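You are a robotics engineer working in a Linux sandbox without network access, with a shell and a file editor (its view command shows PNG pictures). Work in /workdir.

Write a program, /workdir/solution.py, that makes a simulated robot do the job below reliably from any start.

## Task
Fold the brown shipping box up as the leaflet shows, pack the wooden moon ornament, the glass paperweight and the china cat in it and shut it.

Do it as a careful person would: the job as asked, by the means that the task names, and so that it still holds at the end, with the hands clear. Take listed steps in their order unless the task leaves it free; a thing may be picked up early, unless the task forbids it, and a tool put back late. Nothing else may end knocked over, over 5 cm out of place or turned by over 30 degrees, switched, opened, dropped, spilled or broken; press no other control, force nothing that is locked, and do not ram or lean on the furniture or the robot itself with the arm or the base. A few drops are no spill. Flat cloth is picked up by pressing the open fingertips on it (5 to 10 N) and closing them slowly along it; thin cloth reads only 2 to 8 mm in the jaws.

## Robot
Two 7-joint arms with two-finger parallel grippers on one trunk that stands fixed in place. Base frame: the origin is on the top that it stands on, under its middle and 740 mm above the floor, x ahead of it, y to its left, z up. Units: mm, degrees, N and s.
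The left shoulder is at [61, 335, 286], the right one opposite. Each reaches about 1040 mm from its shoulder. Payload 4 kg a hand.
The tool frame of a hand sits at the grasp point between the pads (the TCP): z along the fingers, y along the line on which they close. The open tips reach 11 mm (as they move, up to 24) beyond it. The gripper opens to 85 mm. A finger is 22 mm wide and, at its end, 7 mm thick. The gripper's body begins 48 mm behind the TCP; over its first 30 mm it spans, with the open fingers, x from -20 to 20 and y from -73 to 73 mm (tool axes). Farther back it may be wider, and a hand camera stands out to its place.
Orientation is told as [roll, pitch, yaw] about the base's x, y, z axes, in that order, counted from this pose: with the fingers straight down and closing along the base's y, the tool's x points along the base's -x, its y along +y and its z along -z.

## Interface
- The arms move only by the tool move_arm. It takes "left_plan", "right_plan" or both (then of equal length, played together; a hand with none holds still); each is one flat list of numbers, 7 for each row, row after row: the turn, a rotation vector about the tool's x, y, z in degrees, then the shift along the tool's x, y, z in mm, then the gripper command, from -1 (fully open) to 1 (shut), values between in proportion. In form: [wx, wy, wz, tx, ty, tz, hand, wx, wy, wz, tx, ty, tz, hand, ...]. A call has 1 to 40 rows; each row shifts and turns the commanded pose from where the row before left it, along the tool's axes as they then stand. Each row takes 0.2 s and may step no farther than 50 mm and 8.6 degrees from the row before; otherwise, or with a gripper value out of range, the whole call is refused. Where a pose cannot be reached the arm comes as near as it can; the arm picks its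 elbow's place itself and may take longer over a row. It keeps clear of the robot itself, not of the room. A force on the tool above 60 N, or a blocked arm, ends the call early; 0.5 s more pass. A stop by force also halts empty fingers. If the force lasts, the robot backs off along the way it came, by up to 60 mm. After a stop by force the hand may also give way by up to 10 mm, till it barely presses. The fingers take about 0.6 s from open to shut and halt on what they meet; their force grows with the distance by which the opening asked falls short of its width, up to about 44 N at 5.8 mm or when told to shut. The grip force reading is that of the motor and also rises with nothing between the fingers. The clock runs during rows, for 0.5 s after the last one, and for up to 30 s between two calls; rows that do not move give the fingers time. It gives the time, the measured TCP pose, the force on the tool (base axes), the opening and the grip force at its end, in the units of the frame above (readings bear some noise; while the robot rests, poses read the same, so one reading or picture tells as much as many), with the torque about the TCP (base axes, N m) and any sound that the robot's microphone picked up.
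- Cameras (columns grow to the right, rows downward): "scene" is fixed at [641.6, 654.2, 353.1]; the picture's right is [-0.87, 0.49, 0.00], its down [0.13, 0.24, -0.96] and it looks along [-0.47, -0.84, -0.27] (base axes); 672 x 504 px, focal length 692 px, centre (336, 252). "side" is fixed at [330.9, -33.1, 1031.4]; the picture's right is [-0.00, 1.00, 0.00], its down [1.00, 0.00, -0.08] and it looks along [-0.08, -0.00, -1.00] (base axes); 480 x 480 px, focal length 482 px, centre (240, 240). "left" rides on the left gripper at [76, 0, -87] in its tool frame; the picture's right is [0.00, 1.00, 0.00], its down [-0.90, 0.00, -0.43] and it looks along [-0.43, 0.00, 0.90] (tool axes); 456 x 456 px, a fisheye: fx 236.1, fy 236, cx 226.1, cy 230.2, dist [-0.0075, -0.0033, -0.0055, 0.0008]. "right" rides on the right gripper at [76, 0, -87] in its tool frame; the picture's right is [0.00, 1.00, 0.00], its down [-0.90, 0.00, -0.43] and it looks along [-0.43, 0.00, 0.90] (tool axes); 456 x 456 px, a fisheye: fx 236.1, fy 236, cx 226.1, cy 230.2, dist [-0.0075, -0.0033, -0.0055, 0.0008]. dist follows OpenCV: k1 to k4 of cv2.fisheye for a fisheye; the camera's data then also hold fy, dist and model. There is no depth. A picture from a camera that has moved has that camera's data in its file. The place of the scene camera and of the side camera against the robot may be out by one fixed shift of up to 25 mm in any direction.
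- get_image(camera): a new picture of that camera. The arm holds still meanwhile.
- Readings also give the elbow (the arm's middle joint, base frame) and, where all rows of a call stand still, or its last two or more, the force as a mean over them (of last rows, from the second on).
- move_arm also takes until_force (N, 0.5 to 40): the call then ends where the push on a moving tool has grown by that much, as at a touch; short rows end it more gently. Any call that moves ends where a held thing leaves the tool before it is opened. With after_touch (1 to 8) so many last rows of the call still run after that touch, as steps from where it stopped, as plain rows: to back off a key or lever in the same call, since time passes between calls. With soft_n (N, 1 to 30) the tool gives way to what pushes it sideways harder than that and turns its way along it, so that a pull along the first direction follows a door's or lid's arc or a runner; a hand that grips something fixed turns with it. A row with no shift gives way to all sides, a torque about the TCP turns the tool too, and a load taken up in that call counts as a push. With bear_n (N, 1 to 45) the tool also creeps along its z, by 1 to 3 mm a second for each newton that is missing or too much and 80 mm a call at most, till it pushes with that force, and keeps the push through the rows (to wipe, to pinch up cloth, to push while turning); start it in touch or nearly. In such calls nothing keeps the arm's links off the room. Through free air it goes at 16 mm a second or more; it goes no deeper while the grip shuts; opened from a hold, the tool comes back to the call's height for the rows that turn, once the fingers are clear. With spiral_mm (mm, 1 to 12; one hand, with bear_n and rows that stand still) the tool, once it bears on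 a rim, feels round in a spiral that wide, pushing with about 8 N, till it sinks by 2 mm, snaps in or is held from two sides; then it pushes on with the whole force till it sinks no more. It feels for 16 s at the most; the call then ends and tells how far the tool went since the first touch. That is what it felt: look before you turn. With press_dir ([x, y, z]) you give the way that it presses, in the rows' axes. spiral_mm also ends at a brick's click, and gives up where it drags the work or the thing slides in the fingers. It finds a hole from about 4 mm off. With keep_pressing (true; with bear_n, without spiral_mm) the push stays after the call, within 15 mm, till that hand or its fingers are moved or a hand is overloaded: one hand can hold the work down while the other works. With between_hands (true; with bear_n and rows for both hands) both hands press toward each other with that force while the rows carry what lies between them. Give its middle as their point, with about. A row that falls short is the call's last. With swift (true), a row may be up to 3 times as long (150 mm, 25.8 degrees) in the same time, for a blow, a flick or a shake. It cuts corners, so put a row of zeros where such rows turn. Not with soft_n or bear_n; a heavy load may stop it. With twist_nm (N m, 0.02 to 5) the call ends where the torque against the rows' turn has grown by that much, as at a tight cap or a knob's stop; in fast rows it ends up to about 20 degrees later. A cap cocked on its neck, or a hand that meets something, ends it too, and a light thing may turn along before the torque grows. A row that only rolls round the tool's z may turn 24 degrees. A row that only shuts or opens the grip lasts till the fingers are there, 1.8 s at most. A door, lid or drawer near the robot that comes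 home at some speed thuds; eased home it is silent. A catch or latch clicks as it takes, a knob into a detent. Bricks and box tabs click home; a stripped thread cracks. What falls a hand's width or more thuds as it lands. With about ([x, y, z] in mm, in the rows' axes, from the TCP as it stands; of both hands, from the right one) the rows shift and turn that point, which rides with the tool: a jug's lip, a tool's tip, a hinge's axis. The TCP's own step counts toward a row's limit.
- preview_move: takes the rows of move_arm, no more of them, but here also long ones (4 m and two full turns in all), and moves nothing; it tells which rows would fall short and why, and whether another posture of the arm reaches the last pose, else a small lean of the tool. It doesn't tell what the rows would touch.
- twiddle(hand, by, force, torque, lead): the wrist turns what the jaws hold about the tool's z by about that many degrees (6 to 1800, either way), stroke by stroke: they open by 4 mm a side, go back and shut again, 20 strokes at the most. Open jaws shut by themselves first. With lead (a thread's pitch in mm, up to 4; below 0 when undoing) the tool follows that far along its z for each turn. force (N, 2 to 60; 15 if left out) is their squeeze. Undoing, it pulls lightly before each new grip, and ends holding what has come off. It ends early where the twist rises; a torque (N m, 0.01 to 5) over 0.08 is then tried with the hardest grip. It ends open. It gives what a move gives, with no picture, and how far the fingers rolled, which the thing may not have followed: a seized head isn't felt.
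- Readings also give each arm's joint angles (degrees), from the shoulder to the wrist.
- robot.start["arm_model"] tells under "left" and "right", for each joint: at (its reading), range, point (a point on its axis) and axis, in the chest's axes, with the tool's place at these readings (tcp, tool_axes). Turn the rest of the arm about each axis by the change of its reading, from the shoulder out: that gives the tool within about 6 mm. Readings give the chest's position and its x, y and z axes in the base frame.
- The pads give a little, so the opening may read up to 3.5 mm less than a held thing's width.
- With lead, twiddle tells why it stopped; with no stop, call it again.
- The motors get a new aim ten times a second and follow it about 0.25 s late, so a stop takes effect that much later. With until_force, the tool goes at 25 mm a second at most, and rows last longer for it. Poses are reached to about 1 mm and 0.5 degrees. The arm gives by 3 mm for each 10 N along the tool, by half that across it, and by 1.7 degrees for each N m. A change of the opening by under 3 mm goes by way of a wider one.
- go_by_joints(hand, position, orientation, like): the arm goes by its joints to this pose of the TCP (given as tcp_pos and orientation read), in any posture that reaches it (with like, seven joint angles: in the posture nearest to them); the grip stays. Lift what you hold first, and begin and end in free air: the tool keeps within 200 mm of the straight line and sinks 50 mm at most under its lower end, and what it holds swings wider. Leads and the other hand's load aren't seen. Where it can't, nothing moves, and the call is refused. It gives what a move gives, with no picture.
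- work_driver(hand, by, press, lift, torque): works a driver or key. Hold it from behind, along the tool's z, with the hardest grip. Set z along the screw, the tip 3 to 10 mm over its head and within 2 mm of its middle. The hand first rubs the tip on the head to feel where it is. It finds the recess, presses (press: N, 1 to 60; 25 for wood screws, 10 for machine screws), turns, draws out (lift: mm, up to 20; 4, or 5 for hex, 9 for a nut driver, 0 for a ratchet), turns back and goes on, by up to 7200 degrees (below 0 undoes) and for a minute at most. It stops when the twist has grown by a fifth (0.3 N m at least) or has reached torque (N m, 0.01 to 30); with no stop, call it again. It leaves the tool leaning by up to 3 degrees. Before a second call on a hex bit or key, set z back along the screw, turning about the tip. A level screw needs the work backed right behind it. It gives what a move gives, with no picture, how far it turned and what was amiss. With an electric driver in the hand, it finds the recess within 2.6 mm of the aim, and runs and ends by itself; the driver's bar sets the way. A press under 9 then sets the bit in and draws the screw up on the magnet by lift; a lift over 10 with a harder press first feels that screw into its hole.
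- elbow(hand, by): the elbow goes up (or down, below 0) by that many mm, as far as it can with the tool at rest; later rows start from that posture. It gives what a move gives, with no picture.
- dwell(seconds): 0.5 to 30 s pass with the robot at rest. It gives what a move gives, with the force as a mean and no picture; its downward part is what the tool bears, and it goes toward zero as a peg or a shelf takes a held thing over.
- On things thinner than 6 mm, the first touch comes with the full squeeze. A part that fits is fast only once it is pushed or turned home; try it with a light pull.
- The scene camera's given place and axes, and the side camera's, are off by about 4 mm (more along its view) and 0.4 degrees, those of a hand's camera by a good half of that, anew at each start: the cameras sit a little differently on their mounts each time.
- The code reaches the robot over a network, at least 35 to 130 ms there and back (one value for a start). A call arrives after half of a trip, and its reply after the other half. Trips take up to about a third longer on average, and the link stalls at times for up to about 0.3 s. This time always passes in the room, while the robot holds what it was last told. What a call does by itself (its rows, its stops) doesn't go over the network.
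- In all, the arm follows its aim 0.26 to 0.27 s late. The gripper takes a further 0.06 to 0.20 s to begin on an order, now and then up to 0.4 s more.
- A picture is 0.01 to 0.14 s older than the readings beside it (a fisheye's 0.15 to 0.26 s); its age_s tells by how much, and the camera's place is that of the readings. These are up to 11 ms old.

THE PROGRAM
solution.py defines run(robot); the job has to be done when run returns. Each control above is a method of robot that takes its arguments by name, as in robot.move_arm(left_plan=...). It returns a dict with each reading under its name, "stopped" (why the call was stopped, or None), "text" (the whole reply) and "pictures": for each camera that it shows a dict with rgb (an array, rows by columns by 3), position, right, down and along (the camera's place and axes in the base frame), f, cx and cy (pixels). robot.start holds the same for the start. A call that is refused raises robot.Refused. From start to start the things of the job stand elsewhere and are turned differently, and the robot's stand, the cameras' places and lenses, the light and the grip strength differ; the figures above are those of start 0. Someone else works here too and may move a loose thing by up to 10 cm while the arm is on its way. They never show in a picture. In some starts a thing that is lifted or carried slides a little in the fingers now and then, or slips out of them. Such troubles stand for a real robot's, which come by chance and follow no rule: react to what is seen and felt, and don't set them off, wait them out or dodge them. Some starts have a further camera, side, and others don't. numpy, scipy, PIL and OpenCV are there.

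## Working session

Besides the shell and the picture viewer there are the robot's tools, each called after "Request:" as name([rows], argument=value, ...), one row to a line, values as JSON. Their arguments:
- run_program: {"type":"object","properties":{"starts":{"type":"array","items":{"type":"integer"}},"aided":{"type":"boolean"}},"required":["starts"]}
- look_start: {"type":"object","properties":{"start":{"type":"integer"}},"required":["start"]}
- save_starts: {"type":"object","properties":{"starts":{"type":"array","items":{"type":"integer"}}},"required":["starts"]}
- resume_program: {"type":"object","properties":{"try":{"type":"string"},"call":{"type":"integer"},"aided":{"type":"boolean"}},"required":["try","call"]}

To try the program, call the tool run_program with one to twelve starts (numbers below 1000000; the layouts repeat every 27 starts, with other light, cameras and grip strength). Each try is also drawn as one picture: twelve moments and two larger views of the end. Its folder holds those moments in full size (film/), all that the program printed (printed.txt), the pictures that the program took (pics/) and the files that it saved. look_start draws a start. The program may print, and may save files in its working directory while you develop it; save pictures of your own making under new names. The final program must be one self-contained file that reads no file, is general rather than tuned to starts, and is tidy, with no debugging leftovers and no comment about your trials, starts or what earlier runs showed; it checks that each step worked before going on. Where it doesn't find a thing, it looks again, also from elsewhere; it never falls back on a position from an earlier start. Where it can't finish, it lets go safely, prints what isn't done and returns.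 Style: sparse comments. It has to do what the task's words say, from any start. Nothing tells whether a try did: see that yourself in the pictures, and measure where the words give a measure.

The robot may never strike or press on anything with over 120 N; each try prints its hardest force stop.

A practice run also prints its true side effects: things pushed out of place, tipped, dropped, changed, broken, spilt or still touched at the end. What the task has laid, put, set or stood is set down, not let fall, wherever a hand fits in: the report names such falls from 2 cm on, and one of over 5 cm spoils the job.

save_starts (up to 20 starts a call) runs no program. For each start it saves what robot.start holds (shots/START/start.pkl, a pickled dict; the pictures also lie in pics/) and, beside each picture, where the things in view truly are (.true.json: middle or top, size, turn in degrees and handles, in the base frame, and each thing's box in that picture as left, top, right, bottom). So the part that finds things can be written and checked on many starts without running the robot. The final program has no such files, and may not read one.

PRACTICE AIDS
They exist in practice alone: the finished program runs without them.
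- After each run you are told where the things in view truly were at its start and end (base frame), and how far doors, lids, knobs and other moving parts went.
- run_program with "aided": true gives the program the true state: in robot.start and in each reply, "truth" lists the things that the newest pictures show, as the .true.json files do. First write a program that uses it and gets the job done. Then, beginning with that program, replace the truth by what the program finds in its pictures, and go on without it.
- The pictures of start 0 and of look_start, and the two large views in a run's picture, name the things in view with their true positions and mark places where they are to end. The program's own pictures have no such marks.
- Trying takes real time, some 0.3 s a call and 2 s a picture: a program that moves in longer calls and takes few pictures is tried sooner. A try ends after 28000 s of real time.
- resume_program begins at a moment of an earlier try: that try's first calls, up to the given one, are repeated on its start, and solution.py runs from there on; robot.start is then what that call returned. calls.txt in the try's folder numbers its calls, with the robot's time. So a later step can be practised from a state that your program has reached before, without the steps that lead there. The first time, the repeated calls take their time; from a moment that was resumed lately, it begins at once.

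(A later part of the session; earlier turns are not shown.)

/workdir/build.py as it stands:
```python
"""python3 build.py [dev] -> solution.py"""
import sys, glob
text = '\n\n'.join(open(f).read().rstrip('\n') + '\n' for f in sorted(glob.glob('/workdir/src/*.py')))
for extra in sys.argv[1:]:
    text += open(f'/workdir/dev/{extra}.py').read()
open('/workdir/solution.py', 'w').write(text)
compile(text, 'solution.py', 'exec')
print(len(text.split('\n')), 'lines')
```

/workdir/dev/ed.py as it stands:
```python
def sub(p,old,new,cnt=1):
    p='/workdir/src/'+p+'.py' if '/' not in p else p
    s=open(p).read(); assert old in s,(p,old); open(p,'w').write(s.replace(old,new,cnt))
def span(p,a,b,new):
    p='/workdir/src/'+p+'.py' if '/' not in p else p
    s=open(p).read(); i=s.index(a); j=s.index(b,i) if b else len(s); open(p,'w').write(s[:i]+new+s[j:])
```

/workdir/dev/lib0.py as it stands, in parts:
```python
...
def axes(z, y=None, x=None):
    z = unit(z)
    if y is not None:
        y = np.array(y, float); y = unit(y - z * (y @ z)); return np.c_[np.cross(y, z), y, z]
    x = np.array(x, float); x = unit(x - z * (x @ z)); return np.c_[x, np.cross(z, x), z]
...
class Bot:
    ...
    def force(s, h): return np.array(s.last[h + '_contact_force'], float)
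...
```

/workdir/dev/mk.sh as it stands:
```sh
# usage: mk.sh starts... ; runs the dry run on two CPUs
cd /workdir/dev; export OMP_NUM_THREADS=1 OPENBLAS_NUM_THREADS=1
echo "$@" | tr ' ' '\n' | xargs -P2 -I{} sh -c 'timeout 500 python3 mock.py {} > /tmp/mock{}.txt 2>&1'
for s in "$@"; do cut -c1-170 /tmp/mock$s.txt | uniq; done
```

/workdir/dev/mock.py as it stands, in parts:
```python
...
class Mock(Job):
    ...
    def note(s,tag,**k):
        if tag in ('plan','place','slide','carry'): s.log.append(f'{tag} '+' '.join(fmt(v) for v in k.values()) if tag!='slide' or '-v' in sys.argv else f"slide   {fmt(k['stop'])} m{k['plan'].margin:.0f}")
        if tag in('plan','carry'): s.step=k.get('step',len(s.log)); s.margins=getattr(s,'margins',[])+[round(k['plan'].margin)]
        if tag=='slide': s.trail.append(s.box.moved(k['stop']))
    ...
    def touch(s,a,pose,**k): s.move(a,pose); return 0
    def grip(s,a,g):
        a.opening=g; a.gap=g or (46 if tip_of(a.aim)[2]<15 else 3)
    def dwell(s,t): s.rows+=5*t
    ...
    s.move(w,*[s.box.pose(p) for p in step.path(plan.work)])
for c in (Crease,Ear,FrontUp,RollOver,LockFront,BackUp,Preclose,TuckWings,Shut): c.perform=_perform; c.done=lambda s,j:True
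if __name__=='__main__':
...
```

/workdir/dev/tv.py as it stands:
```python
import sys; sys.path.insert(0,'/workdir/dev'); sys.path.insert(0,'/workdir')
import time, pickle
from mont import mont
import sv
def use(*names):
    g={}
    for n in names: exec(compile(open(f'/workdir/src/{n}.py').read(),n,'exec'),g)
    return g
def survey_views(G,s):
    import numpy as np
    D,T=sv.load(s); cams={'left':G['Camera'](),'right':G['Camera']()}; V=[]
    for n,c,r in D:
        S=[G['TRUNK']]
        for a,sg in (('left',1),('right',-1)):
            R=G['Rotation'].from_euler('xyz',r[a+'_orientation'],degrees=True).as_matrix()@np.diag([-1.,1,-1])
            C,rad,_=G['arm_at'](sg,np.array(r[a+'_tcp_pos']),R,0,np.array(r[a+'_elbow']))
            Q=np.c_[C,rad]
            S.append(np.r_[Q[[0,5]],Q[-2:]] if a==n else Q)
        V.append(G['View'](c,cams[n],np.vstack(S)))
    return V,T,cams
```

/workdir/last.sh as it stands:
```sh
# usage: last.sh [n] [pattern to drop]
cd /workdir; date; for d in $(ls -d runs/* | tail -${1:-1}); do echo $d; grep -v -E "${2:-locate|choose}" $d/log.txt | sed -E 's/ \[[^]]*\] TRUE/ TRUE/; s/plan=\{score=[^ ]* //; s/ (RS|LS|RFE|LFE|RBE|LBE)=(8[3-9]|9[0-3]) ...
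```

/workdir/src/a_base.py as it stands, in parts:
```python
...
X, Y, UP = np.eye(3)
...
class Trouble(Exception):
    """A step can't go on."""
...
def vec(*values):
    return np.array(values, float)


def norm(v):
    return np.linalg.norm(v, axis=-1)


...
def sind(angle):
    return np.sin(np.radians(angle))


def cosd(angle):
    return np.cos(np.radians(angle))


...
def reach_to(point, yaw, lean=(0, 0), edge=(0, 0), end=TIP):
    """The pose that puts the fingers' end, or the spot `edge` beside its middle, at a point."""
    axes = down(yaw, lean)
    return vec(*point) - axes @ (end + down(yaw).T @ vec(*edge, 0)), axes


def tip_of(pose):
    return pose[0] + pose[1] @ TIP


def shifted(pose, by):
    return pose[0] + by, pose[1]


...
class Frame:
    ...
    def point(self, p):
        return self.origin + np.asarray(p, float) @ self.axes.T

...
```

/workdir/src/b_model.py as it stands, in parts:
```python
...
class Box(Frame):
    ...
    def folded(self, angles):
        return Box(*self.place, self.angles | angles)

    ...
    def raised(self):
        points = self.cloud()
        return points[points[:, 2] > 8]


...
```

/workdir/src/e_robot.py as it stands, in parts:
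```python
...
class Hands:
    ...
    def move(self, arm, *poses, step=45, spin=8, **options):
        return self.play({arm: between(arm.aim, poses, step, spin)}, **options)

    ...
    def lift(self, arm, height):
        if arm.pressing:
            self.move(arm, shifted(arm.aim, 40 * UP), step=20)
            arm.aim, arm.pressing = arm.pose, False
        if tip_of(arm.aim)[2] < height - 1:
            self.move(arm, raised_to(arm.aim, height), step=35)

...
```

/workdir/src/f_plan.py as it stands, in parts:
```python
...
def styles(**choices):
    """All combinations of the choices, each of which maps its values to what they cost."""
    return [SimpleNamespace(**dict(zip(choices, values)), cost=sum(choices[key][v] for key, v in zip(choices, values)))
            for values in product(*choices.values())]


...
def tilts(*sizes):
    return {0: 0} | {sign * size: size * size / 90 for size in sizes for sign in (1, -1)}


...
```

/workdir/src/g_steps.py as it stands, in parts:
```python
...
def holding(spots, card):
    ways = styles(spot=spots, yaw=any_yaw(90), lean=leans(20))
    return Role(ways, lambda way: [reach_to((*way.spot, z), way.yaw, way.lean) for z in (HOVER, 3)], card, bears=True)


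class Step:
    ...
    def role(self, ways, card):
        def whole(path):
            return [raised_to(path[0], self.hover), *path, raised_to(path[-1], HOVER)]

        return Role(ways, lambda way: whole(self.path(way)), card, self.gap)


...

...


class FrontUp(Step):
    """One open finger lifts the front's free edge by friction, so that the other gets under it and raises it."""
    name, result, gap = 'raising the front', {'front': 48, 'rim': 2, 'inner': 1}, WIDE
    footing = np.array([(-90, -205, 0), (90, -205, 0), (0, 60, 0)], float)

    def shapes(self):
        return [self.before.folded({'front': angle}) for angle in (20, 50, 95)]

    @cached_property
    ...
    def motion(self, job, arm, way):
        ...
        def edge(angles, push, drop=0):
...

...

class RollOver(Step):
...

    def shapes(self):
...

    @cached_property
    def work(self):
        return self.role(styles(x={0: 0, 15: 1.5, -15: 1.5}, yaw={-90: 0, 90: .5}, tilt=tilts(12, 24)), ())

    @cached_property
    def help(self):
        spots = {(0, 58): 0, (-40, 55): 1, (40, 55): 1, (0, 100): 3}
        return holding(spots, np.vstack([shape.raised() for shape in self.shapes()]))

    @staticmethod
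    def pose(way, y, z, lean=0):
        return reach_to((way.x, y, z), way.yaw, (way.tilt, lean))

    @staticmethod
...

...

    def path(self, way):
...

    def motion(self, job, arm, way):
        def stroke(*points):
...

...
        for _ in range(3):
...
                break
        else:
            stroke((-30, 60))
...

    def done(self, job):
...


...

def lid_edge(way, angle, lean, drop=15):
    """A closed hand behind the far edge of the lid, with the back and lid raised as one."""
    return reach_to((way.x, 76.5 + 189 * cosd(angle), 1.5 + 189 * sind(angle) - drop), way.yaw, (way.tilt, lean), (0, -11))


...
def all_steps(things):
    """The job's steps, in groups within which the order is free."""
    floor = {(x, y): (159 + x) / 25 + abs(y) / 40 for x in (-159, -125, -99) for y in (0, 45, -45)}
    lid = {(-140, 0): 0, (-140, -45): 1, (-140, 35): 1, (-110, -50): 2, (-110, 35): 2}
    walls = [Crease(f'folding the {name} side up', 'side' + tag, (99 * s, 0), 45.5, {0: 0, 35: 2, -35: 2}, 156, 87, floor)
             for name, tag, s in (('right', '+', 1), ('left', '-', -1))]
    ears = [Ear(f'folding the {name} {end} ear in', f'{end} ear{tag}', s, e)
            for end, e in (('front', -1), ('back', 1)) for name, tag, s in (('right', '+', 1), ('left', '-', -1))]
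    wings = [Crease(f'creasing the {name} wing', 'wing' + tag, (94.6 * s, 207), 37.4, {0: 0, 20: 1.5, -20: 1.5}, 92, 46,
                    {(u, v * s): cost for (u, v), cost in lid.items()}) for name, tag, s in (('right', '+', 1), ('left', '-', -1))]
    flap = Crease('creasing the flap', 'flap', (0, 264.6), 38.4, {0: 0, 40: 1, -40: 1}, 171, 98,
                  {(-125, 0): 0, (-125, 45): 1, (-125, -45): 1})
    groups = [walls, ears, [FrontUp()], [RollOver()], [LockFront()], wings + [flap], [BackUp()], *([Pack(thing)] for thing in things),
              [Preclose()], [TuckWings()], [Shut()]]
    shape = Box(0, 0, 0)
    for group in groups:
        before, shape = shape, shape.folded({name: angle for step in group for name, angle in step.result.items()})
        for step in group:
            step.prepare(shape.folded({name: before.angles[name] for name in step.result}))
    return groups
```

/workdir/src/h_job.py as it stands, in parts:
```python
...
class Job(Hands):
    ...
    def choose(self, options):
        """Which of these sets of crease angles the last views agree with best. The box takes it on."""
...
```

```bash
cd /workdir/dev; cat ed.py; python3 - <<'EOF'
from ed import *
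span('g_steps', 'def rolled_edge', 'class FrontUp', '''def on_front(angles, reach=44):
    """Where a point of the inner wall is, this far from the rim, as the front's three creases bend: y and z."""
    slopes, lengths = np.cumsum(angles), vec(45, 6.7, reach)
    return vec(-76.5 - lengths @ cosd(slopes), lengths @ sind(slopes))


''')
sub('g_steps', 'return vec(push - 171, ground - drop) + rolled_edge(*angles)', 'return on_front(angles) + (push + 1.2, ground - drop)')
span('g_steps', 'class RollOver', 'def lid_edge', '''class RollOver(Step):
    """Bends the front's rim and inner wall over the ears, so that their creases take a set."""
    name, result, press, hover = 'rolling the front over', {'front': 54, 'rim': 55, 'inner': 25}, 28, 120
    SHAPES = [dict(front=front, rim=rim, inner=inner) for front in (20, 38, 52)
              for rim, inner in ((1, 1), (20, 1), (42, 2), (55, 25), (58, 45), (90, 10))]

    def shapes(self):
        return [self.before, self.before.folded({'front': 92, 'rim': 30, 'inner': 5}), self.before.folded({'front': 90, 'rim': 90})]

    @cached_property
    def work(self):
        return self.role(styles(x={0: 0, 15: 1.5, -15: 1.5}, yaw={-90: 0, 90: .5}, tilt=tilts(12, 24)), ())

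    @cached_property
    def help(self):
        spots = {(0, 58): 0, (-40, 55): 1, (40, 55): 1, (0, 100): 3}
        return holding(spots, np.vstack([shape.raised() for shape in self.shapes()]))

    @staticmethod
    def pose(way, y, z, lean=0):
        return reach_to((way.x, y, z), way.yaw, (way.tilt, lean))

    @staticmethod
    def bends(box):
        return vec(*(box.angles[name] for name in ('front', 'rim', 'inner')))

    def swing(self, box, reach, behind, onward):
        """A fingertip's way down behind the inner wall, along with it till the front stands, and on through these points."""
        front, *rest = self.bends(box)
        y = min(on_front((front - 12, *rest), length)[0] for length in (reach, 44)) - 6 - behind
        points = [(y, 105), (y, on_front((front - 6, *rest), reach)[1])]
        points += [on_front((angle, *rest), reach) + (-behind, 1.5) for angle in np.linspace(front, 88, 4)]
        return points + [point for point in onward if point[0] > points[-1][0]]

    def path(self, way):
        return [self.pose(way, -172, 56), self.pose(way, -80, 84), self.pose(way, -30, 68),
                self.pose(way, -28, 35, 12), self.pose(way, -46, 15, 12)]

    def motion(self, job, arm, way):
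        def stroke(*points):
            job.move(arm, *[job.box.pose(self.pose(way, *point, 12)) for point in points], step=6)
            job.note('roll', at=points[-1], force=job.box.axes.T @ arm.force)

        onward = (-73, 84), (-59, 80), (-51, 75), (-44, 71), (-37, 69), (-30, 68)
        job.move(arm, *[job.box.pose(self.pose(way, *point)) for point in self.swing(job.box, 30, 11, onward)], step=20)
        # The edge now lies under the fingertip, which draws the front back off the ears. Pressing on these rights the sides.
        stroke((-31, 67))
        stroke((-35, 63), (-38, 58), (-38, 53), (-37, 47), (-36, 41), (-36, 35))
        for _ in range(3):
            stroke((-36, 54), (-28, 54))
            stroke((-28, 35), (-30, 27))
            if norm(arm.force) < 14:
                break
        else:
            stroke((-30, 60))
            raise Trouble('the inner wall lay on the ears')
        stroke((-34, 20), (-40, 16), (-46, 15))
        job.dwell(2)
        stroke((-30, 28), (-30, 45))

    def done(self, job):
        job.choose(self.SHAPES)
        return self.bends(job.box)[1:].sum() > 60


class LockFront(RollOver):
    """Takes the inner wall down with one finger, squeezes it to the front and presses the rim till the tabs are home."""
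    name, result, gap = 'locking the front', {'front': 89, 'rim': 89, 'inner': 90}, 45

    @cached_property
    def work(self):
        return self.role(styles(x={0: 0, 15: 1, -15: 1}, yaw={0: 0, 180: 0}, tilt=tilts(12, 24)), ())

    def pose(self, way, y, z, gap=gap):
        """By the inner finger's pad."""
        return super().pose(way, y - gap / 2, z + abs(way.tilt) / 5)

    def path(self, way):
        return [self.pose(way, -112, 60), self.pose(way, -40, 35), self.pose(way, -50, 5), self.pose(way, -68, 5, 9)]

    def motion(self, job, arm, way):
        def stroke(*points, step=8):
            job.move(arm, *[job.box.pose(self.pose(way, *point, max(arm.opening, 9))) for point in points], step=step)
            job.note('roll', at=points[-1], force=job.box.axes.T @ arm.force, gap=arm.gap)
            if norm(arm.force) > 26:
                raise Trouble('the inner wall jammed')

        onward = [(-60, 55), (-48, 50)]
        stroke(*(self.swing(job.box, 22, 4.6, onward) if job.box.angles['inner'] < 70 else [(-48, 105), (-48, 50)]), step=20)
        stroke((-42, 43), (-40, 35))
        stroke((-40, 26), (-43, 18))
        stroke((-46, 11), (-49, 5))
        for arm.opening, y, z in ((36, -53, 4.5), (28, -57, 4.5), (0, -68, 5.5), (0, -68, 5.5)):
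            stroke((y, z))
        if arm.gap > 12:
            stroke((-68, 11), step=2)
        squeezed = arm.gap < 12
        job.grip(arm, 22 if squeezed else self.gap)
        job.lift(arm, 70)
        if not squeezed:
            raise Trouble('the inner wall would not come to the front')
        arm.opening = 0
        job.touch(arm, job.box.pose(reach_to((way.x, -73, 48 + abs(way.tilt) / 5), way.yaw, (way.tilt, 0))), above=10)
        for _ in range(7):
            if arm.force[2] < 26:
                job.move(arm, shifted(arm.aim, -3 * UP))
        job.note('rim', z=tip_of(arm.pose)[2], force=arm.force, clicks=job.clicks)

    def done(self, job):
        if job.choose([self.result, *self.SHAPES]) or job.clicks < 2:
            return False
        job.box = job.box.folded(self.result)
        return True


''')
sub('g_steps', '[FrontUp()], [RollOver()],', '[FrontUp()], [RollOver()], [LockFront()],')
sub('mock', 'FrontUp,RollOver,', 'FrontUp,RollOver,LockFront,') if False else None
EOF
sed -i 's/FrontUp,RollOver,BackUp/FrontUp,RollOver,LockFront,BackUp/' mock.py; cd ..; python3 build.py patch; time bash dev/mk.sh 29 43 48 46 38 33 37 40
```

```text
def sub(p,old,new,cnt=1):
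    p='/workdir/src/'+p+'.py' if '/' not in p else p
    s=open(p).read(); assert old in s,(p,old); open(p,'w').write(s.replace(old,new,cnt))
def span(p,a,b,new):
    p='/workdir/src/'+p+'.py' if '/' not in p else p
    s=open(p).read(); i=s.index(a); j=s.index(b,i) if b else len(s); open(p,'w').write(s[:i]+new+s[j:])
2121 lines
== 29 2
The box is folded, packed and shut.
place (185,-40,96) 18 -6 folding the left side up > (185,-40,96) m20
place (191,70,-9) 17 -21 folding the right back ear in > (191,70,-9) m20
place (191,10,1) 15 -36 creasing the right wing > (191,10,1) m20
place (191,20,-174) 14 -96 creasing the right wing > (191,20,-174) m13
place (181,180,-114) 14 -29 tucking the wings in > (181,180,-114) m19
margins [18, 20, 20, 20, 20, 20, 19, 20, 20, 20, 20, 20, 20, 20, 20, 19, 20, 17, 20]
worst [11, 21, 21, 22, 13, 25, 21, 21, 22, 22, 10, 23, 22, 0, -1, -1, 19, 17, 29] rows 1891 cpu 140
== 43 16
The box is folded, packed and shut.
place (287,254,154) 18 1 folding the right front ear in > (287,254,154) m16
place (307,334,114) 17 -46 tucking the wings in > (307,334,114) m20
margins [20, 20, 20, 10, 20, 20, 20, 20, 20, 20, 19, 20, 20, 20, 20, 20, 20, 20, 20]
worst [21, 22, 28, 10, 24, 21, 21, 27, 28, 29, 8, 13, 18, -1, 0, 0, 22, 24, 23] rows 1584 cpu 82
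== 48 21
The box is folded, packed and shut.
place (239,-1,6) 15 -45 folding the left back ear in > (239,-1,6) m20
margins [20, 19, 20, 20, 12, 20, 13, 20, 20, 20, 19, 20, 20, 20, 20, 20, 20, 11, 20]
worst [25, 5, 22, 25, 12, 20, 13, 20, 20, 13, 19, 24, 19, -1, 0, -1, 21, 11, 24] rows 1479 cpu 67
== 46 19
The box is folded, packed and shut.
place (207,164,167) 13 -35 folding the right side up > (207,164,167) m20
place (347,184,127) 10 -65 folding the right front ear in > (347,184,127) m20
place (337,204,167) 14 -29 tucking the wings in > (337,204,167) m20
margins [20, 20, 20, 20, 11, 12, 19, 19, 20, 20, 20, 15, 20, 20, 20, 20, 20, 20, 20]
worst [22, 21, 24, 26, 20, 11, 12, 19, 19, 23, 20, 21, 15, 21, 0, -1, 0, 24, 24, 24] rows 1667 cpu 79
== 38 11
The box is folded, packed and shut.
place (185,132,9) 15 -2 folding the right side up > (185,132,9) m20
place (195,62,-71) 18 -104 folding the right side up > (195,62,-71) m20
place (195,62,-8) 13 -65 raising the front > (195,62,-8) m20
place (195,2,2) 16 -27 creasing the right wing > (195,2,2) m20
place (195,12,-178) 14 -97 creasing the right wing > (195,2,-138) m18 > (195,12,-178) m20
place (195,102,-103) 14 -26 tucking the wings in > (195,102,-103) m20
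margins [18, 20, 20, 20, 19, 13, 20, 20, 20, 20, 20, 20, 20, 20, 20, 19, 20, 20, 20]
worst [22, 18, 25, 26, 26, 19, 13, 20, 20, 22, 21, 18, 20, 22, -1, 0, -1, 22, 22, 32] rows 1815 cpu 135
== 33 6
The box is folded, packed and shut.
place (220,390,-177) 14 -10 folding the left side up > (230,330,-177) m16 > (220,390,-177) m5
place (260,250,-197) 15 -35 folding the right back ear in > (260,250,-197) m19
place (200,250,-137) 15 -43 tucking the wings in > (200,250,-137) m13
margins [20, 20, 20, 18, 17, 19, 16, 20, 20, 20, 19, 20, 20, 20, 20, 9, 20, 15, 20]
worst [5, 20, 24, 17, 17, 19, 16, 24, 23, 21, 19, 24, 20, 0, 0, 0, 6, 15, 20] rows 1778 cpu 77
== 37 10
The box is folded, packed and shut.
place (80,-140,-166) 14 4 folding the right side up > (80,-140,-166) m20
place (270,250,-256) 15 6 folding the right side up > (270,250,-256) m18
place (370,230,-271) 15 -42 folding the right back ear in > (370,230,-271) m20
place (290,250,-239) 20 -52 raising the front > (290,250,-239) m20
place (416,220,-269) 15 -22 creasing the right wing > (390,250,-259) m20 > (416,220,-269) m20
place (376,260,-249) 15 -28 creasing the lid > (376,260,-249) m20
place (316,260,-289) 14 -15 tucking the wings in > (316,260,-289) m20
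margins [18, 20, 20, 19, 19, 20, 20, 20, 20, 20, 15, 20, 19, 20, 17, 20, 20, 20, 20]
worst [32, 8, 24, 23, 19, 19, 20, 22, 23, 27, 20, 15, 26, 19, 0, 0, 0, 20, 23, 23] rows 1955 cpu 131
== 40 13
The box is folded, packed and shut.
place (185,-164,-10) 16 0 folding the right side up > (185,-164,-10) m20
place (235,-204,-100) 17 -14 folding the left front ear in > (235,-204,-100) m20
place (235,26,-190) 18 -85 creasing the right wing > (235,26,-190) m20
margins [20, 20, 20, 18, 20, 20, 20, 20, 20, 20, 20, 20, 20, 20, 20, 20, 20, 16, 20]
worst [31, 21, 20, 20, 18, 31, 24, 22, 19, 24, 25, 25, 28, 20, -1, -1, -1, 22, 16, 33] rows 1627 cpu 104
real	7m0.774s
user	13m21.273s
sys	0m7.039s
```

Request:
run_program(starts=[48,43,29,46], aided=true)

```text
start 48: the program ran to its end; ended at 949 s after 535 calls; force stops 0; side effects: none; picture: runs/065_start48/film.png
truly, at the start (base frame, mm): brown shipping box middle [199.0, 119.0, 2.0], turned -34.0 degrees; wooden moon ornament middle [104.0, 557.0, 14.0], turned 116.0 degrees; brown shipping box inside top [200.0, 121.0, 3.0], turned -34.0 degrees; glass paperweight middle [249.0, 530.0, 16.0], turned -83.0 degrees; china cat middle [314.0, 630.0, 14.0], turned 141.0 degrees; brown shipping box right side middle [300.0, 52.0, 2.0], turned to 0.0 degrees (shut 90.0, open 0.0); brown shipping box right back ear middle [355.0, 134.0, 2.0], turned to 0.0 degrees (shut 90.0, open 0.0); brown shipping box right front ear middle [244.0, -33.0, 2.0], turned to -0.0 degrees (shut 90.0, open 0.0); brown shipping box right lid wing middle [400.0, 221.0, 2.0], turned to 0.0 degrees (shut 90.0, open 0.0); wide tower middle [105.0, 820.0, 47.0], turned 90.0 degrees; brown shipping box back wall middle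 [254.0, 202.0, 2.0], turned to -0.0 degrees (shut 90.0, open 0.0); model tree middle [185.0, 820.0, 22.0], turned 90.0 degrees; brown shipping box front wall middle [144.0, 37.0, 2.0], turned to -0.0 degrees (shut 90.0, open 0.0); brown shipping box wall top middle [130.0, 15.0, 2.0], turned to -0.0 degrees (shut 90.0, open 0.0); brown shipping box lid middle [306.0, 280.0, 2.0], turned to -0.0 degrees (shut 90.0, open 0.0); brown shipping box inner wall middle [116.0, -6.0, 2.0], turned to 0.0 degrees (shut 90.0, open 0.0)
truly, at the end (base frame, mm): brown shipping box middle [275.0, -96.0, 2.0], turned 15.0 degrees; wooden moon ornament middle [227.0, -127.0, 17.0], turned 15.0 degrees; brown shipping box inside top [275.0, -95.0, 3.0], turned 15.0 degrees; glass paperweight middle [335.0, -97.0, 19.0], turned -79.0 degrees; china cat middle [270.0, -69.0, 17.0], turned 94.0 degrees; brown shipping box wall top middle [295.0, -167.0, 46.0], turned to 93.3 degrees (shut 90.0, open 0.0); brown shipping box lid middle [274.0, -92.0, 43.0], turned to 91.9 degrees (shut 90.0, open 0.0); brown shipping box front wall middle [295.0, -170.0, 24.0], turned to 89.4 degrees (shut 90.0, open 0.0); brown shipping box inner wall middle [294.0, -163.0, 24.0], turned to 85.8 degrees (shut 90.0, open 0.0); brown shipping box right front ear middle [362.0, -148.0, 24.0], turned to 89.6 degrees (shut 90.0, open 0.0); brown shipping box lid flap middle [292.0, -158.0, 22.0], turned to 96.8 degrees (shut 90.0, open 0.0); brown shipping box right lid wing middle [366.0, -69.0, 26.0], turned to 87.6 degrees (shut 90.0, open 0.0); brown shipping box left front ear middle [227.0, -186.0, 24.0], turned to 89.6 degrees (shut 90.0, open 0.0); brown shipping box right side middle [370.0,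 -70.0, 24.0], turned to 90.0 degrees (shut 90.0, open 0.0); brown shipping box left lid wing middle [183.0, -119.0, 26.0], turned to 87.6 degrees (shut 90.0, open 0.0); brown shipping box left side middle [179.0, -123.0, 24.0], turned to 89.5 degrees (shut 90.0, open 0.0)
truly, parts that move: brown shipping box right side turns from 90 (shut) to 0 (open) degrees: 0 at the start, 0 to 153.1 on the way, 90 at the end; brown shipping box right back ear turns from 90 (shut) to 0 (open) degrees: 0 at the start, -53.8 to 152.8 on the way, 90 at the end; brown shipping box right front ear turns from 90 (shut) to 0 (open) degrees: -0 at the start, -53.8 to 156.5 on the way, 89.6 at the end; brown shipping box right lid wing turns from 90 (shut) to 0 (open) degrees: 0 at the start, 0 to 96.6 on the way, 87.6 at the end; brown shipping box back wall turns from 90 (shut) to 0 (open) degrees: -0 at the start, -0.7 to 90.6 on the way, 90.5 at the end; brown shipping box front wall turns from 90 (shut) to 0 (open) degrees: -0 at the start, -0.4 to 91.1 on the way, 89.4 at the end; brown shipping box wall top turns from 90 (shut) to 0 (open) degrees: -0 at the start, -0 to 98 on the way, 93.3 at the end; brown shipping box lid turns from 90 (shut) to 0 (open) degrees: -0 at the start, -0.8 to 91.9 on the way, 91.9 at the end
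While packing the wooden moon ornament: stopped in row 7 (left hand): the held thing left the tool; the commanded pose is now the measured one.
The box is folded, packed and shut.

start 43: the program ran to its end; ended at 575 s after 316 calls; force stops 0; side effects: none; picture: runs/065_start43/film.png
truly, at the start (base frame, mm): brown shipping box middle [197.0, 134.0, 2.0], turned 154.0 degrees; wooden moon ornament middle [302.0, -107.0, 14.0], turned -56.0 degrees; brown shipping box inside top [196.0, 132.0, 3.0], turned 154.0 degrees; glass paperweight middle [150.0, -320.0, 16.0], turned -74.0 degrees; china cat middle [188.0, -210.0, 14.0], turned -128.0 degrees; leaflet middle [494.0, -15.0, 133.0], turned -87.0 degrees; brown shipping box left front ear middle [350.0, 173.0, 2.0], turned to -0.0 degrees (shut 90.0, open 0.0); brown shipping box left side middle [307.0, 81.0, 2.0], turned to 0.0 degrees (shut 90.0, open 0.0); brown shipping box left back ear middle [264.0, -8.0, 2.0], turned to 0.0 degrees (shut 90.0, open 0.0); brown shipping box front wall middle [240.0, 223.0, 2.0], turned to -0.0 degrees (shut 90.0, open 0.0); brown shipping box wall top middle [251.0, 246.0, 2.0], turned to -0.0 degrees (shut 90.0, open 0.0); brown shipping box inner wall middle [262.0, 269.0, 2.0], turned to 0.0 degrees (shut 90.0, open 0.0); brown shipping box left lid wing middle [213.0, -92.0, 2.0], turned to 0.0 degrees (shut 90.0, open 0.0); brown shipping box back wall middle [154.0, 44.0, 2.0], turned to -0.0 degrees (shut 90.0, open 0.0); wide tower middle [195.0, -520.0, 47.0], turned -90.0 degrees; leaflet middle [474.0, -660.0, 133.0], turned -90.0 degrees
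truly, at the end (base frame, mm): brown shipping box middle [290.0, 275.0, 2.0], turned 157.0 degrees; wooden moon ornament middle [302.0, -107.0, 14.0], turned -56.0 degrees; brown shipping box inside top [289.0, 274.0, 3.0], turned 157.0 degrees; glass paperweight middle [150.0, -320.0, 16.0], turned -74.0 degrees; china cat middle [188.0, -210.0, 14.0], turned -128.0 degrees; brown shipping box left back ear middle [328.0, 178.0, 24.0], turned to 86.1 degrees (shut 90.0, open 0.0); brown shipping box left side middle [381.0, 236.0, 24.0], turned to 90.1 degrees (shut 90.0, open 0.0); brown shipping box inner wall middle [328.0, 364.0, 64.0], turned to 13.1 degrees (shut 90.0, open 0.0); leaflet middle [494.0, -15.0, 133.0], turned -87.0 degrees; brown shipping box back wall middle [251.0, 184.0, 2.0], turned to -0.0 degrees (shut 90.0, open 0.0); brown shipping box right back ear middle [192.0, 236.0, 25.0], turned to 85.5 degrees (shut 90.0, open 0.0); brown shipping box left front ear middle [384.0, 316.0, 24.0], turned to 89.0 degrees (shut 90.0, open 0.0); brown shipping box left lid wing middle [315.0, 51.0, 2.0], turned to 0.1 degrees (shut 90.0, open 0.0); brown shipping box wall top middle [331.0, 371.0, 40.0], turned to 45.4 degrees (shut 90.0, open 0.0); brown shipping box lid middle [214.0, 98.0, 2.0], turned to 0.0 degrees (shut 90.0, open 0.0); brown shipping box right side middle [198.0, 315.0, 24.0], turned to 87.9 degrees (shut 90.0, open 0.0)
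truly, parts that move: brown shipping box left front ear turns from 90 (shut) to 0 (open) degrees: -0 at the start, -52.5 to 155.1 on the way, 89 at the end; brown shipping box left side turns from 90 (shut) to 0 (open) degrees: 0 at the start, 0 to 152.7 on the way, 90.1 at the end; brown shipping box left back ear turns from 90 (shut) to 0 (open) degrees: 0 at the start, -52.5 to 150.7 on the way, 86.1 at the end; brown shipping box front wall turns from 90 (shut) to 0 (open) degrees: -0 at the start, -0 to 90.8 on the way, 51 at the end; brown shipping box wall top turns from 90 (shut) to 0 (open) degrees: -0 at the start, -0.2 to 82 on the way, 45.4 at the end; brown shipping box inner wall turns from 90 (shut) to 0 (open) degrees: 0 at the start, 0 to 33.1 on the way, 13.1 at the end; brown shipping box left lid wing turns from 90 (shut) to 0 (open) degrees: 0 at the start, 0 to 0.1 on the way, 0.1 at the end; brown shipping box back wall turns from 90 (shut) to 0 (open) degrees: -0 at the start, -0.2 to 0.5 on the way, -0 at the end
Stopped, as repeated tries failed. Not done: rolling the front over, locking the front, creasing the right wing, creasing the left wing, creasing the flap, raising the back, packing the wooden moon ornament, packing the glass paperweight, packing the china cat, creasing the lid, tucking the wings in, shutting the lid.

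start 29: the program ran to its end; ended at 1170 s after 633 calls; force stops 0; side effects: none; picture: runs/065_start29/film.png
truly, at the start (base frame, mm): brown shipping box middle [85.0, 160.0, 2.0], turned -9.0 degrees; wooden moon ornament middle [144.0, 540.0, 14.0], turned 73.0 degrees; brown shipping box inside top [85.0, 161.0, 3.0], turned -9.0 degrees; glass paperweight middle [3.0, 535.0, 16.0], turned -38.0 degrees; china cat middle [76.0, 652.0, 14.0], turned -77.0 degrees; brown shipping box right front ear middle [189.0, 40.0, 2.0], turned to -0.0 degrees (shut 90.0, open 0.0); brown shipping box right side middle [205.0, 141.0, 2.0], turned to 0.0 degrees (shut 90.0, open 0.0); brown shipping box right lid wing middle [226.0, 336.0, 2.0], turned to 0.0 degrees (shut 90.0, open 0.0); brown shipping box right back ear middle [221.0, 238.0, 2.0], turned to 0.0 degrees (shut 90.0, open 0.0); brown shipping box lid flap middle [130.0, 439.0, 2.0], turned to 0.0 degrees (shut 90.0, open 0.0); brown shipping box front wall middle [70.0, 62.0, 2.0], turned to -0.0 degrees (shut 90.0, open 0.0); brown shipping box wall top middle [66.0, 36.0, 2.0], turned to -0.0 degrees (shut 90.0, open 0.0); brown shipping box inner wall middle [62.0, 11.0, 2.0], turned to 0.0 degrees (shut 90.0, open 0.0); brown shipping box lid middle [115.0, 351.0, 2.0], turned to 0.0 degrees (shut 90.0, open 0.0)
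truly, at the end (base frame, mm): brown shipping box middle [183.0, 172.0, 2.0], turned -118.0 degrees; wooden moon ornament middle [195.0, 228.0, 17.0], turned 61.0 degrees; brown shipping box inside top [185.0, 171.0, 3.0], turned -118.0 degrees; glass paperweight middle [142.0, 133.0, 19.0], turned -37.0 degrees; china cat middle [209.0, 158.0, 17.0], turned -131.0 degrees; brown shipping box back wall middle [251.0, 136.0, 24.0], turned to 90.5 degrees (shut 90.0, open 0.0); brown shipping box lid middle [187.0, 170.0, 43.0], turned to 92.2 degrees (shut 90.0, open 0.0); brown shipping box left lid wing middle [231.0, 254.0, 26.0], turned to 87.6 degrees (shut 90.0, open 0.0); brown shipping box left side middle [230.0, 259.0, 24.0], turned to 89.4 degrees (shut 90.0, open 0.0); brown shipping box right back ear middle [213.0, 72.0, 24.0], turned to 90.0 degrees (shut 90.0, open 0.0); brown shipping box wall top middle [119.0, 207.0, 46.0], turned to 92.1 degrees (shut 90.0, open 0.0); brown shipping box left front ear middle [152.0, 269.0, 24.0], turned to 89.6 degrees (shut 90.0, open 0.0); brown shipping box right lid wing middle [141.0, 87.0, 26.0], turned to 87.6 degrees (shut 90.0, open 0.0); brown shipping box lid flap middle [127.0, 202.0, 22.0], turned to 96.9 degrees (shut 90.0, open 0.0); brown shipping box right side middle [136.0, 84.0, 24.0], turned to 89.7 degrees (shut 90.0, open 0.0); brown shipping box inner wall middle [122.0, 205.0, 24.0], turned to 87.0 degrees (shut 90.0, open 0.0)
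truly, parts that move: brown shipping box right front ear turns from 90 (shut) to 0 (open) degrees: -0 at the start, -47.9 to 155.1 on the way, 89.6 at the end; brown shipping box right side turns from 90 (shut) to 0 (open) degrees: 0 at the start, 0 to 151.5 on the way, 89.7 at the end; brown shipping box right lid wing turns from 90 (shut) to 0 (open) degrees: 0 at the start, 0 to 96.5 on the way, 87.6 at the end; brown shipping box right back ear turns from 90 (shut) to 0 (open) degrees: 0 at the start, -47.8 to 150.6 on the way, 90 at the end; brown shipping box lid flap turns from 90 (shut) to 0 (open) degrees: 0 at the start, 0 to 172 on the way, 96.9 at the end; brown shipping box front wall turns from 90 (shut) to 0 (open) degrees: -0 at the start, -0.2 to 90.6 on the way, 89.4 at the end; brown shipping box wall top turns from 90 (shut) to 0 (open) degrees: -0 at the start, -0.2 to 98 on the way, 92.1 at the end; brown shipping box inner wall turns from 90 (shut) to 0 (open) degrees: 0 at the start, 0 to 108.3 on the way, 87 at the end
While folding the left back ear in: a pose was out of reach.
Before folding the right back ear in: stopped in row 20 (right hand): the arm was blocked; the commanded pose is now the measured one.
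While packing the wooden moon ornament: the fingers missed it.
While packing the wooden moon ornament: the fingers missed it.
While packing the wooden moon ornament: the fingers missed it.
The box is folded, packed and shut.

start 46: the program ran to its end; ended at 1040 s after 564 calls; force stops 0; side effects: none; picture: runs/065_start46/film.png
truly, at the start (base frame, mm): brown shipping box middle [107.0, -170.0, 2.0], turned 167.0 degrees; wooden moon ornament middle [119.0, -602.0, 14.0], turned 57.0 degrees; brown shipping box inside top [107.0, -172.0, 3.0], turned 167.0 degrees; glass paperweight middle [28.0, -689.0, 16.0], turned -34.0 degrees; china cat middle [231.0, -551.0, 14.0], turned -31.0 degrees; leaflet middle [403.0, -212.0, 133.0], turned -93.0 degrees; brown shipping box left front ear middle [248.0, -97.0, 2.0], turned to -0.0 degrees (shut 90.0, open 0.0); brown shipping box left side middle [226.0, -196.0, 2.0], turned to 0.0 degrees (shut 90.0, open 0.0); brown shipping box inner wall middle [140.0, -23.0, 2.0], turned to 0.0 degrees (shut 90.0, open 0.0); brown shipping box wall top middle [134.0, -48.0, 2.0], turned to -0.0 degrees (shut 90.0, open 0.0); brown shipping box front wall middle [129.0, -73.0, 2.0], turned to -0.0 degrees (shut 90.0, open 0.0); brown shipping box left back ear middle [204.0, -293.0, 2.0], turned to 0.0 degrees (shut 90.0, open 0.0); leaflet middle [474.0, -960.0, 133.0], turned -90.0 degrees; wide tower middle [195.0, -820.0, 47.0], turned -90.0 degrees; tall tower middle [275.0, -895.0, 39.0], turned -90.0 degrees; brown shipping box left lid wing middle [174.0, -386.0, 2.0], turned to 0.0 degrees (shut 90.0, open 0.0)
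truly, at the end (base frame, mm): brown shipping box middle [357.0, 188.0, 2.0], turned 61.0 degrees; wooden moon ornament middle [347.0, 132.0, 17.0], turned -28.0 degrees; brown shipping box inside top [356.0, 189.0, 3.0], turned 61.0 degrees; glass paperweight middle [402.0, 235.0, 19.0], turned 175.0 degrees; leaflet middle [408.0, -213.0, 133.0], turned -94.0 degrees; brown shipping box lid middle [353.0, 190.0, 43.0], turned to 92.2 degrees (shut 90.0, open 0.0); brown shipping box wall top middle [422.0, 153.0, 46.0], turned to 95.0 degrees (shut 90.0, open 0.0); brown shipping box left lid wing middle [310.0, 106.0, 26.0], turned to 87.6 degrees (shut 90.0, open 0.0); brown shipping box back wall middle [290.0, 224.0, 24.0], turned to 90.5 degrees (shut 90.0, open 0.0); brown shipping box left back ear middle [261.0, 156.0, 24.0], turned to 98.7 degrees (shut 90.0, open 0.0); brown shipping box left side middle [310.0, 101.0, 24.0], turned to 90.1 degrees (shut 90.0, open 0.0); brown shipping box inner wall middle [419.0, 155.0, 24.0], turned to 84.1 degrees (shut 90.0, open 0.0); brown shipping box lid flap middle [413.0, 158.0, 22.0], turned to 97.0 degrees (shut 90.0, open 0.0); brown shipping box front wall middle [425.0, 151.0, 24.0], turned to 89.4 degrees (shut 90.0, open 0.0); brown shipping box left front ear middle [388.0, 91.0, 24.0], turned to 89.6 degrees (shut 90.0, open 0.0); brown shipping box right back ear middle [328.0, 288.0, 24.0], turned to 90.0 degrees (shut 90.0, open 0.0)
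truly, parts that move: brown shipping box left front ear turns from 90 (shut) to 0 (open) degrees: -0 at the start, -54 to 147.4 on the way, 89.6 at the end; brown shipping box left side turns from 90 (shut) to 0 (open) degrees: 0 at the start, 0 to 153.2 on the way, 90.1 at the end; brown shipping box inner wall turns from 90 (shut) to 0 (open) degrees: 0 at the start, 0 to 109.4 on the way, 84.1 at the end; brown shipping box wall top turns from 90 (shut) to 0 (open) degrees: -0 at the start, -0.1 to 98 on the way, 95 at the end; brown shipping box front wall turns from 90 (shut) to 0 (open) degrees: -0 at the start, -0 to 90.8 on the way, 89.4 at the end; brown shipping box left back ear turns from 90 (shut) to 0 (open) degrees: 0 at the start, -54 to 171.7 on the way, 98.7 at the end; brown shipping box left lid wing turns from 90 (shut) to 0 (open) degrees: 0 at the start, 0 to 91.8 on the way, 87.6 at the end; brown shipping box back wall turns from 90 (shut) to 0 (open) degrees: -0 at the start, -0.3 to 90.6 on the way, 90.5 at the end
While tucking the wings in: stopped in row 5 (left hand): the arm was blocked (upper arm on something outside); the commanded pose is now the measured one.
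The box is folded, packed and shut.
```

```bash
cd /workdir; bash last.sh 4 'locate|choose|edge|roll|ear |upright|tuck |shut |plan |DONE|sight|slide|carry|grasp|place' 30
```

```text
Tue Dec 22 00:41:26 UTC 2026
runs/065_start29
#19 32s survey box=[85 160 350.9] front=275 things=([146 542 80],[1 537 0],[77 656 116]) true=((144,540,14),(3,535,16),(76,652,14)) TRUE [85 160 -9.0]
#150 298s move_arm left hand out of reach, approached as far as the arm can: row 2 (row 2: the arm would meet the other arm; short by 13.0 mm and 0.0 degrees)
#156 302s preview_move left hand would fall short: row 1, 2 (row 1: the arm would meet the other arm; short by 1.0 mm and 4.0 degrees; another posture of the arm reaches 
#159 306s preview_move left hand would fall short: row 1, 2 (row 1: the arm would meet the other arm; short by 1.0 mm and 4.0 degrees; another posture of the arm reaches 
#161 307s preview_move left hand would fall short: row 1, 2 (row 1: the arm would meet the other arm; short by 1.0 mm and 4.0 degrees; another posture of the arm reaches 
#162 307s preview_move left hand would fall short: row 1, 2 (row 1: the arm would meet the other arm; short by 1.0 mm and 4.0 degrees; another posture of the arm reaches 
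#163 307s preview_move left hand would fall short: row 1, 2 (row 1: the arm would meet the other arm; short by 1.0 mm and 4.0 degrees; another posture of the arm reaches 
#164 307s preview_move left hand would fall short: row 1, 2 (row 1: the arm would meet the other arm; short by 1.0 mm and 4.0 degrees; another posture of the arm reaches 
#193 383s STOP stopped in row 20 (right hand): the arm was blocked; the commanded pose is now the measured one
#317 592s move_arm heard: click, click
#321 596s rim z=47.2 force=(-1,-4,30) clicks=2 TRUE [179 35 -2.0 LBE=82 FW=91 WT=92 IW=87]
#368 685s preview_move left hand would fall short: row 11 (row 11: the arm would meet the other arm; short by 4.0 mm and 0.0 degrees; another posture of the arm reaches t
#369 688s move_arm left hand out of reach, approached as far as the arm can: row 11 (row 11: the arm would meet the other arm; short by 4.0 mm and 0.0 degrees)
#481 905s PRINT While packing the wooden moon ornament: the fingers missed it.
#485 909s FAILED packing the wooden moon ornament TRUE [202 14 -178.0 FW=89 WT=91 IW=88 BW=41 FL=96 RW=50 LW=43]
#493 919s PRINT While packing the wooden moon ornament: the fingers missed it.
#497 923s FAILED packing the wooden moon ornament TRUE [202 14 -178.0 FW=89 WT=91 IW=88 BW=41 FL=96 RW=50 LW=43]
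#505 933s PRINT While packing the wooden moon ornament: the fingers missed it.
#509 937s FAILED packing the wooden moon ornament TRUE [202 14 -178.0 FW=89 WT=91 IW=88 BW=41 FL=96 RW=50 LW=43]
#525 965s set z=-1.1 gap=48.0 
#544 999s set z=-0.60 gap=47.6 
#563 1034s set z=1.4 gap=39.2 
#631 1163s PRINT The box is folded, packed and shut.
#633 1170s END TRUE [183 172 -118.0 FW=89 WT=92 IW=87 BW=90 LID=92 FL=97 RW=88 LW=88] cpu 282
runs/065_start43
#20 36s survey box=[196 134 154.4] front=585 things=([300 -106 34],[147 -322 -2],[188 -212 70]) true=((302,-107,14),(150,-320,16),(188,-210,14)) TRUE [197 134 154.0]
#316 575s END TRUE [290 275 157.0 FW=51 WT=45 IW=13] cpu 116
runs/065_start46
#19 34s survey box=[107 -170 167.5] front=615 things=([121 -603 50],[26 -694 4],[230 -554 170]) true=((119,-602,14),(28,-689,16),(231,-551,14)) TRUE [107 -170 167.0]
#276 494s move_arm heard: click, click
#281 500s rim z=46.8 force=(-7,2,28) clicks=2 TRUE [360 170 127.0 LBE=99 FW=89 WT=95 IW=84]
#417 770s set z=-0.60 gap=47.7 
#439 820s set z=1.4 gap=47.5 
#463 860s set z=8.1 gap=34.9 
#503 925s FAILED tucking the wings in TRUE [391 192 82.0 LBE=99 FW=89 WT=95 IW=84 BW=47 LID=38 FL=95 RW=61 LW=48]
#530 991s STOP stopped in row 5 (left hand): the arm was blocked (upper arm on something outside); the commanded pose is now the measured one
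#530 991s PRINT While tucking the wings in: stopped in row 5 (left hand): the arm was blocked (upper arm on something outside); the commanded pose is now the measured one
#546 1013s FAILED shutting the lid TRUE [357 188 61.0 LBE=99 FW=89 WT=95 IW=84 BW=90 LID=75 FL=96 RW=88 LW=88]
#562 1035s PRINT The box is folded, packed and shut.
#564 1040s END TRUE [357 188 61.0 LBE=99 FW=89 WT=95 IW=84 BW=90 LID=92 FL=97 RW=88 LW=88] cpu 213
runs/065_start48
#19 32s survey box=[198 119 326.4] front=395 things=([106 559 30],[248 532 -4],[312 630 140]) true=((104,557,14),(249,530,16),(314,630,14)) TRUE [199 119 -34.0]
#265 491s move_arm heard: click, click
#269 496s rim z=47.4 force=(-4,-1,27) clicks=2 TRUE [248 -1 7.0 FW=90 WT=89 IW=90]
#390 720s STOP stopped in row 7 (left hand): the held thing left the tool; the commanded pose is now the measured one
#390 720s PRINT While packing the wooden moon ornament: stopped in row 7 (left hand): the held thing left the tool; the commanded pose is now the measured one.
#394 723s FAILED packing the wooden moon ornament TRUE [275 -91 15.0 FW=89 WT=88 IW=91 BW=42 FL=95 RW=50 LW=48]
#409 750s set z=-0.50 gap=47.9 
#428 783s set z=-1.3 gap=47.8 
#450 821s set z=9.7 gap=35.2 
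#503 903s FAILED shutting the lid TRUE [275 -96 15.0 FW=89 WT=93 IW=86 BW=90 LID=75 FL=96 RW=88 LW=87]
#515 919s FAILED shutting the lid TRUE [275 -96 15.0 FW=89 WT=93 IW=86 BW=90 LID=82 FL=97 RW=88 LW=87]
#531 940s PRINT The box is folded, packed and shut.
#535 949s END TRUE [275 -96 15.0 FW=89 WT=93 IW=86 BW=90 LID=92 FL=97 RW=88 LW=88] cpu 227
```

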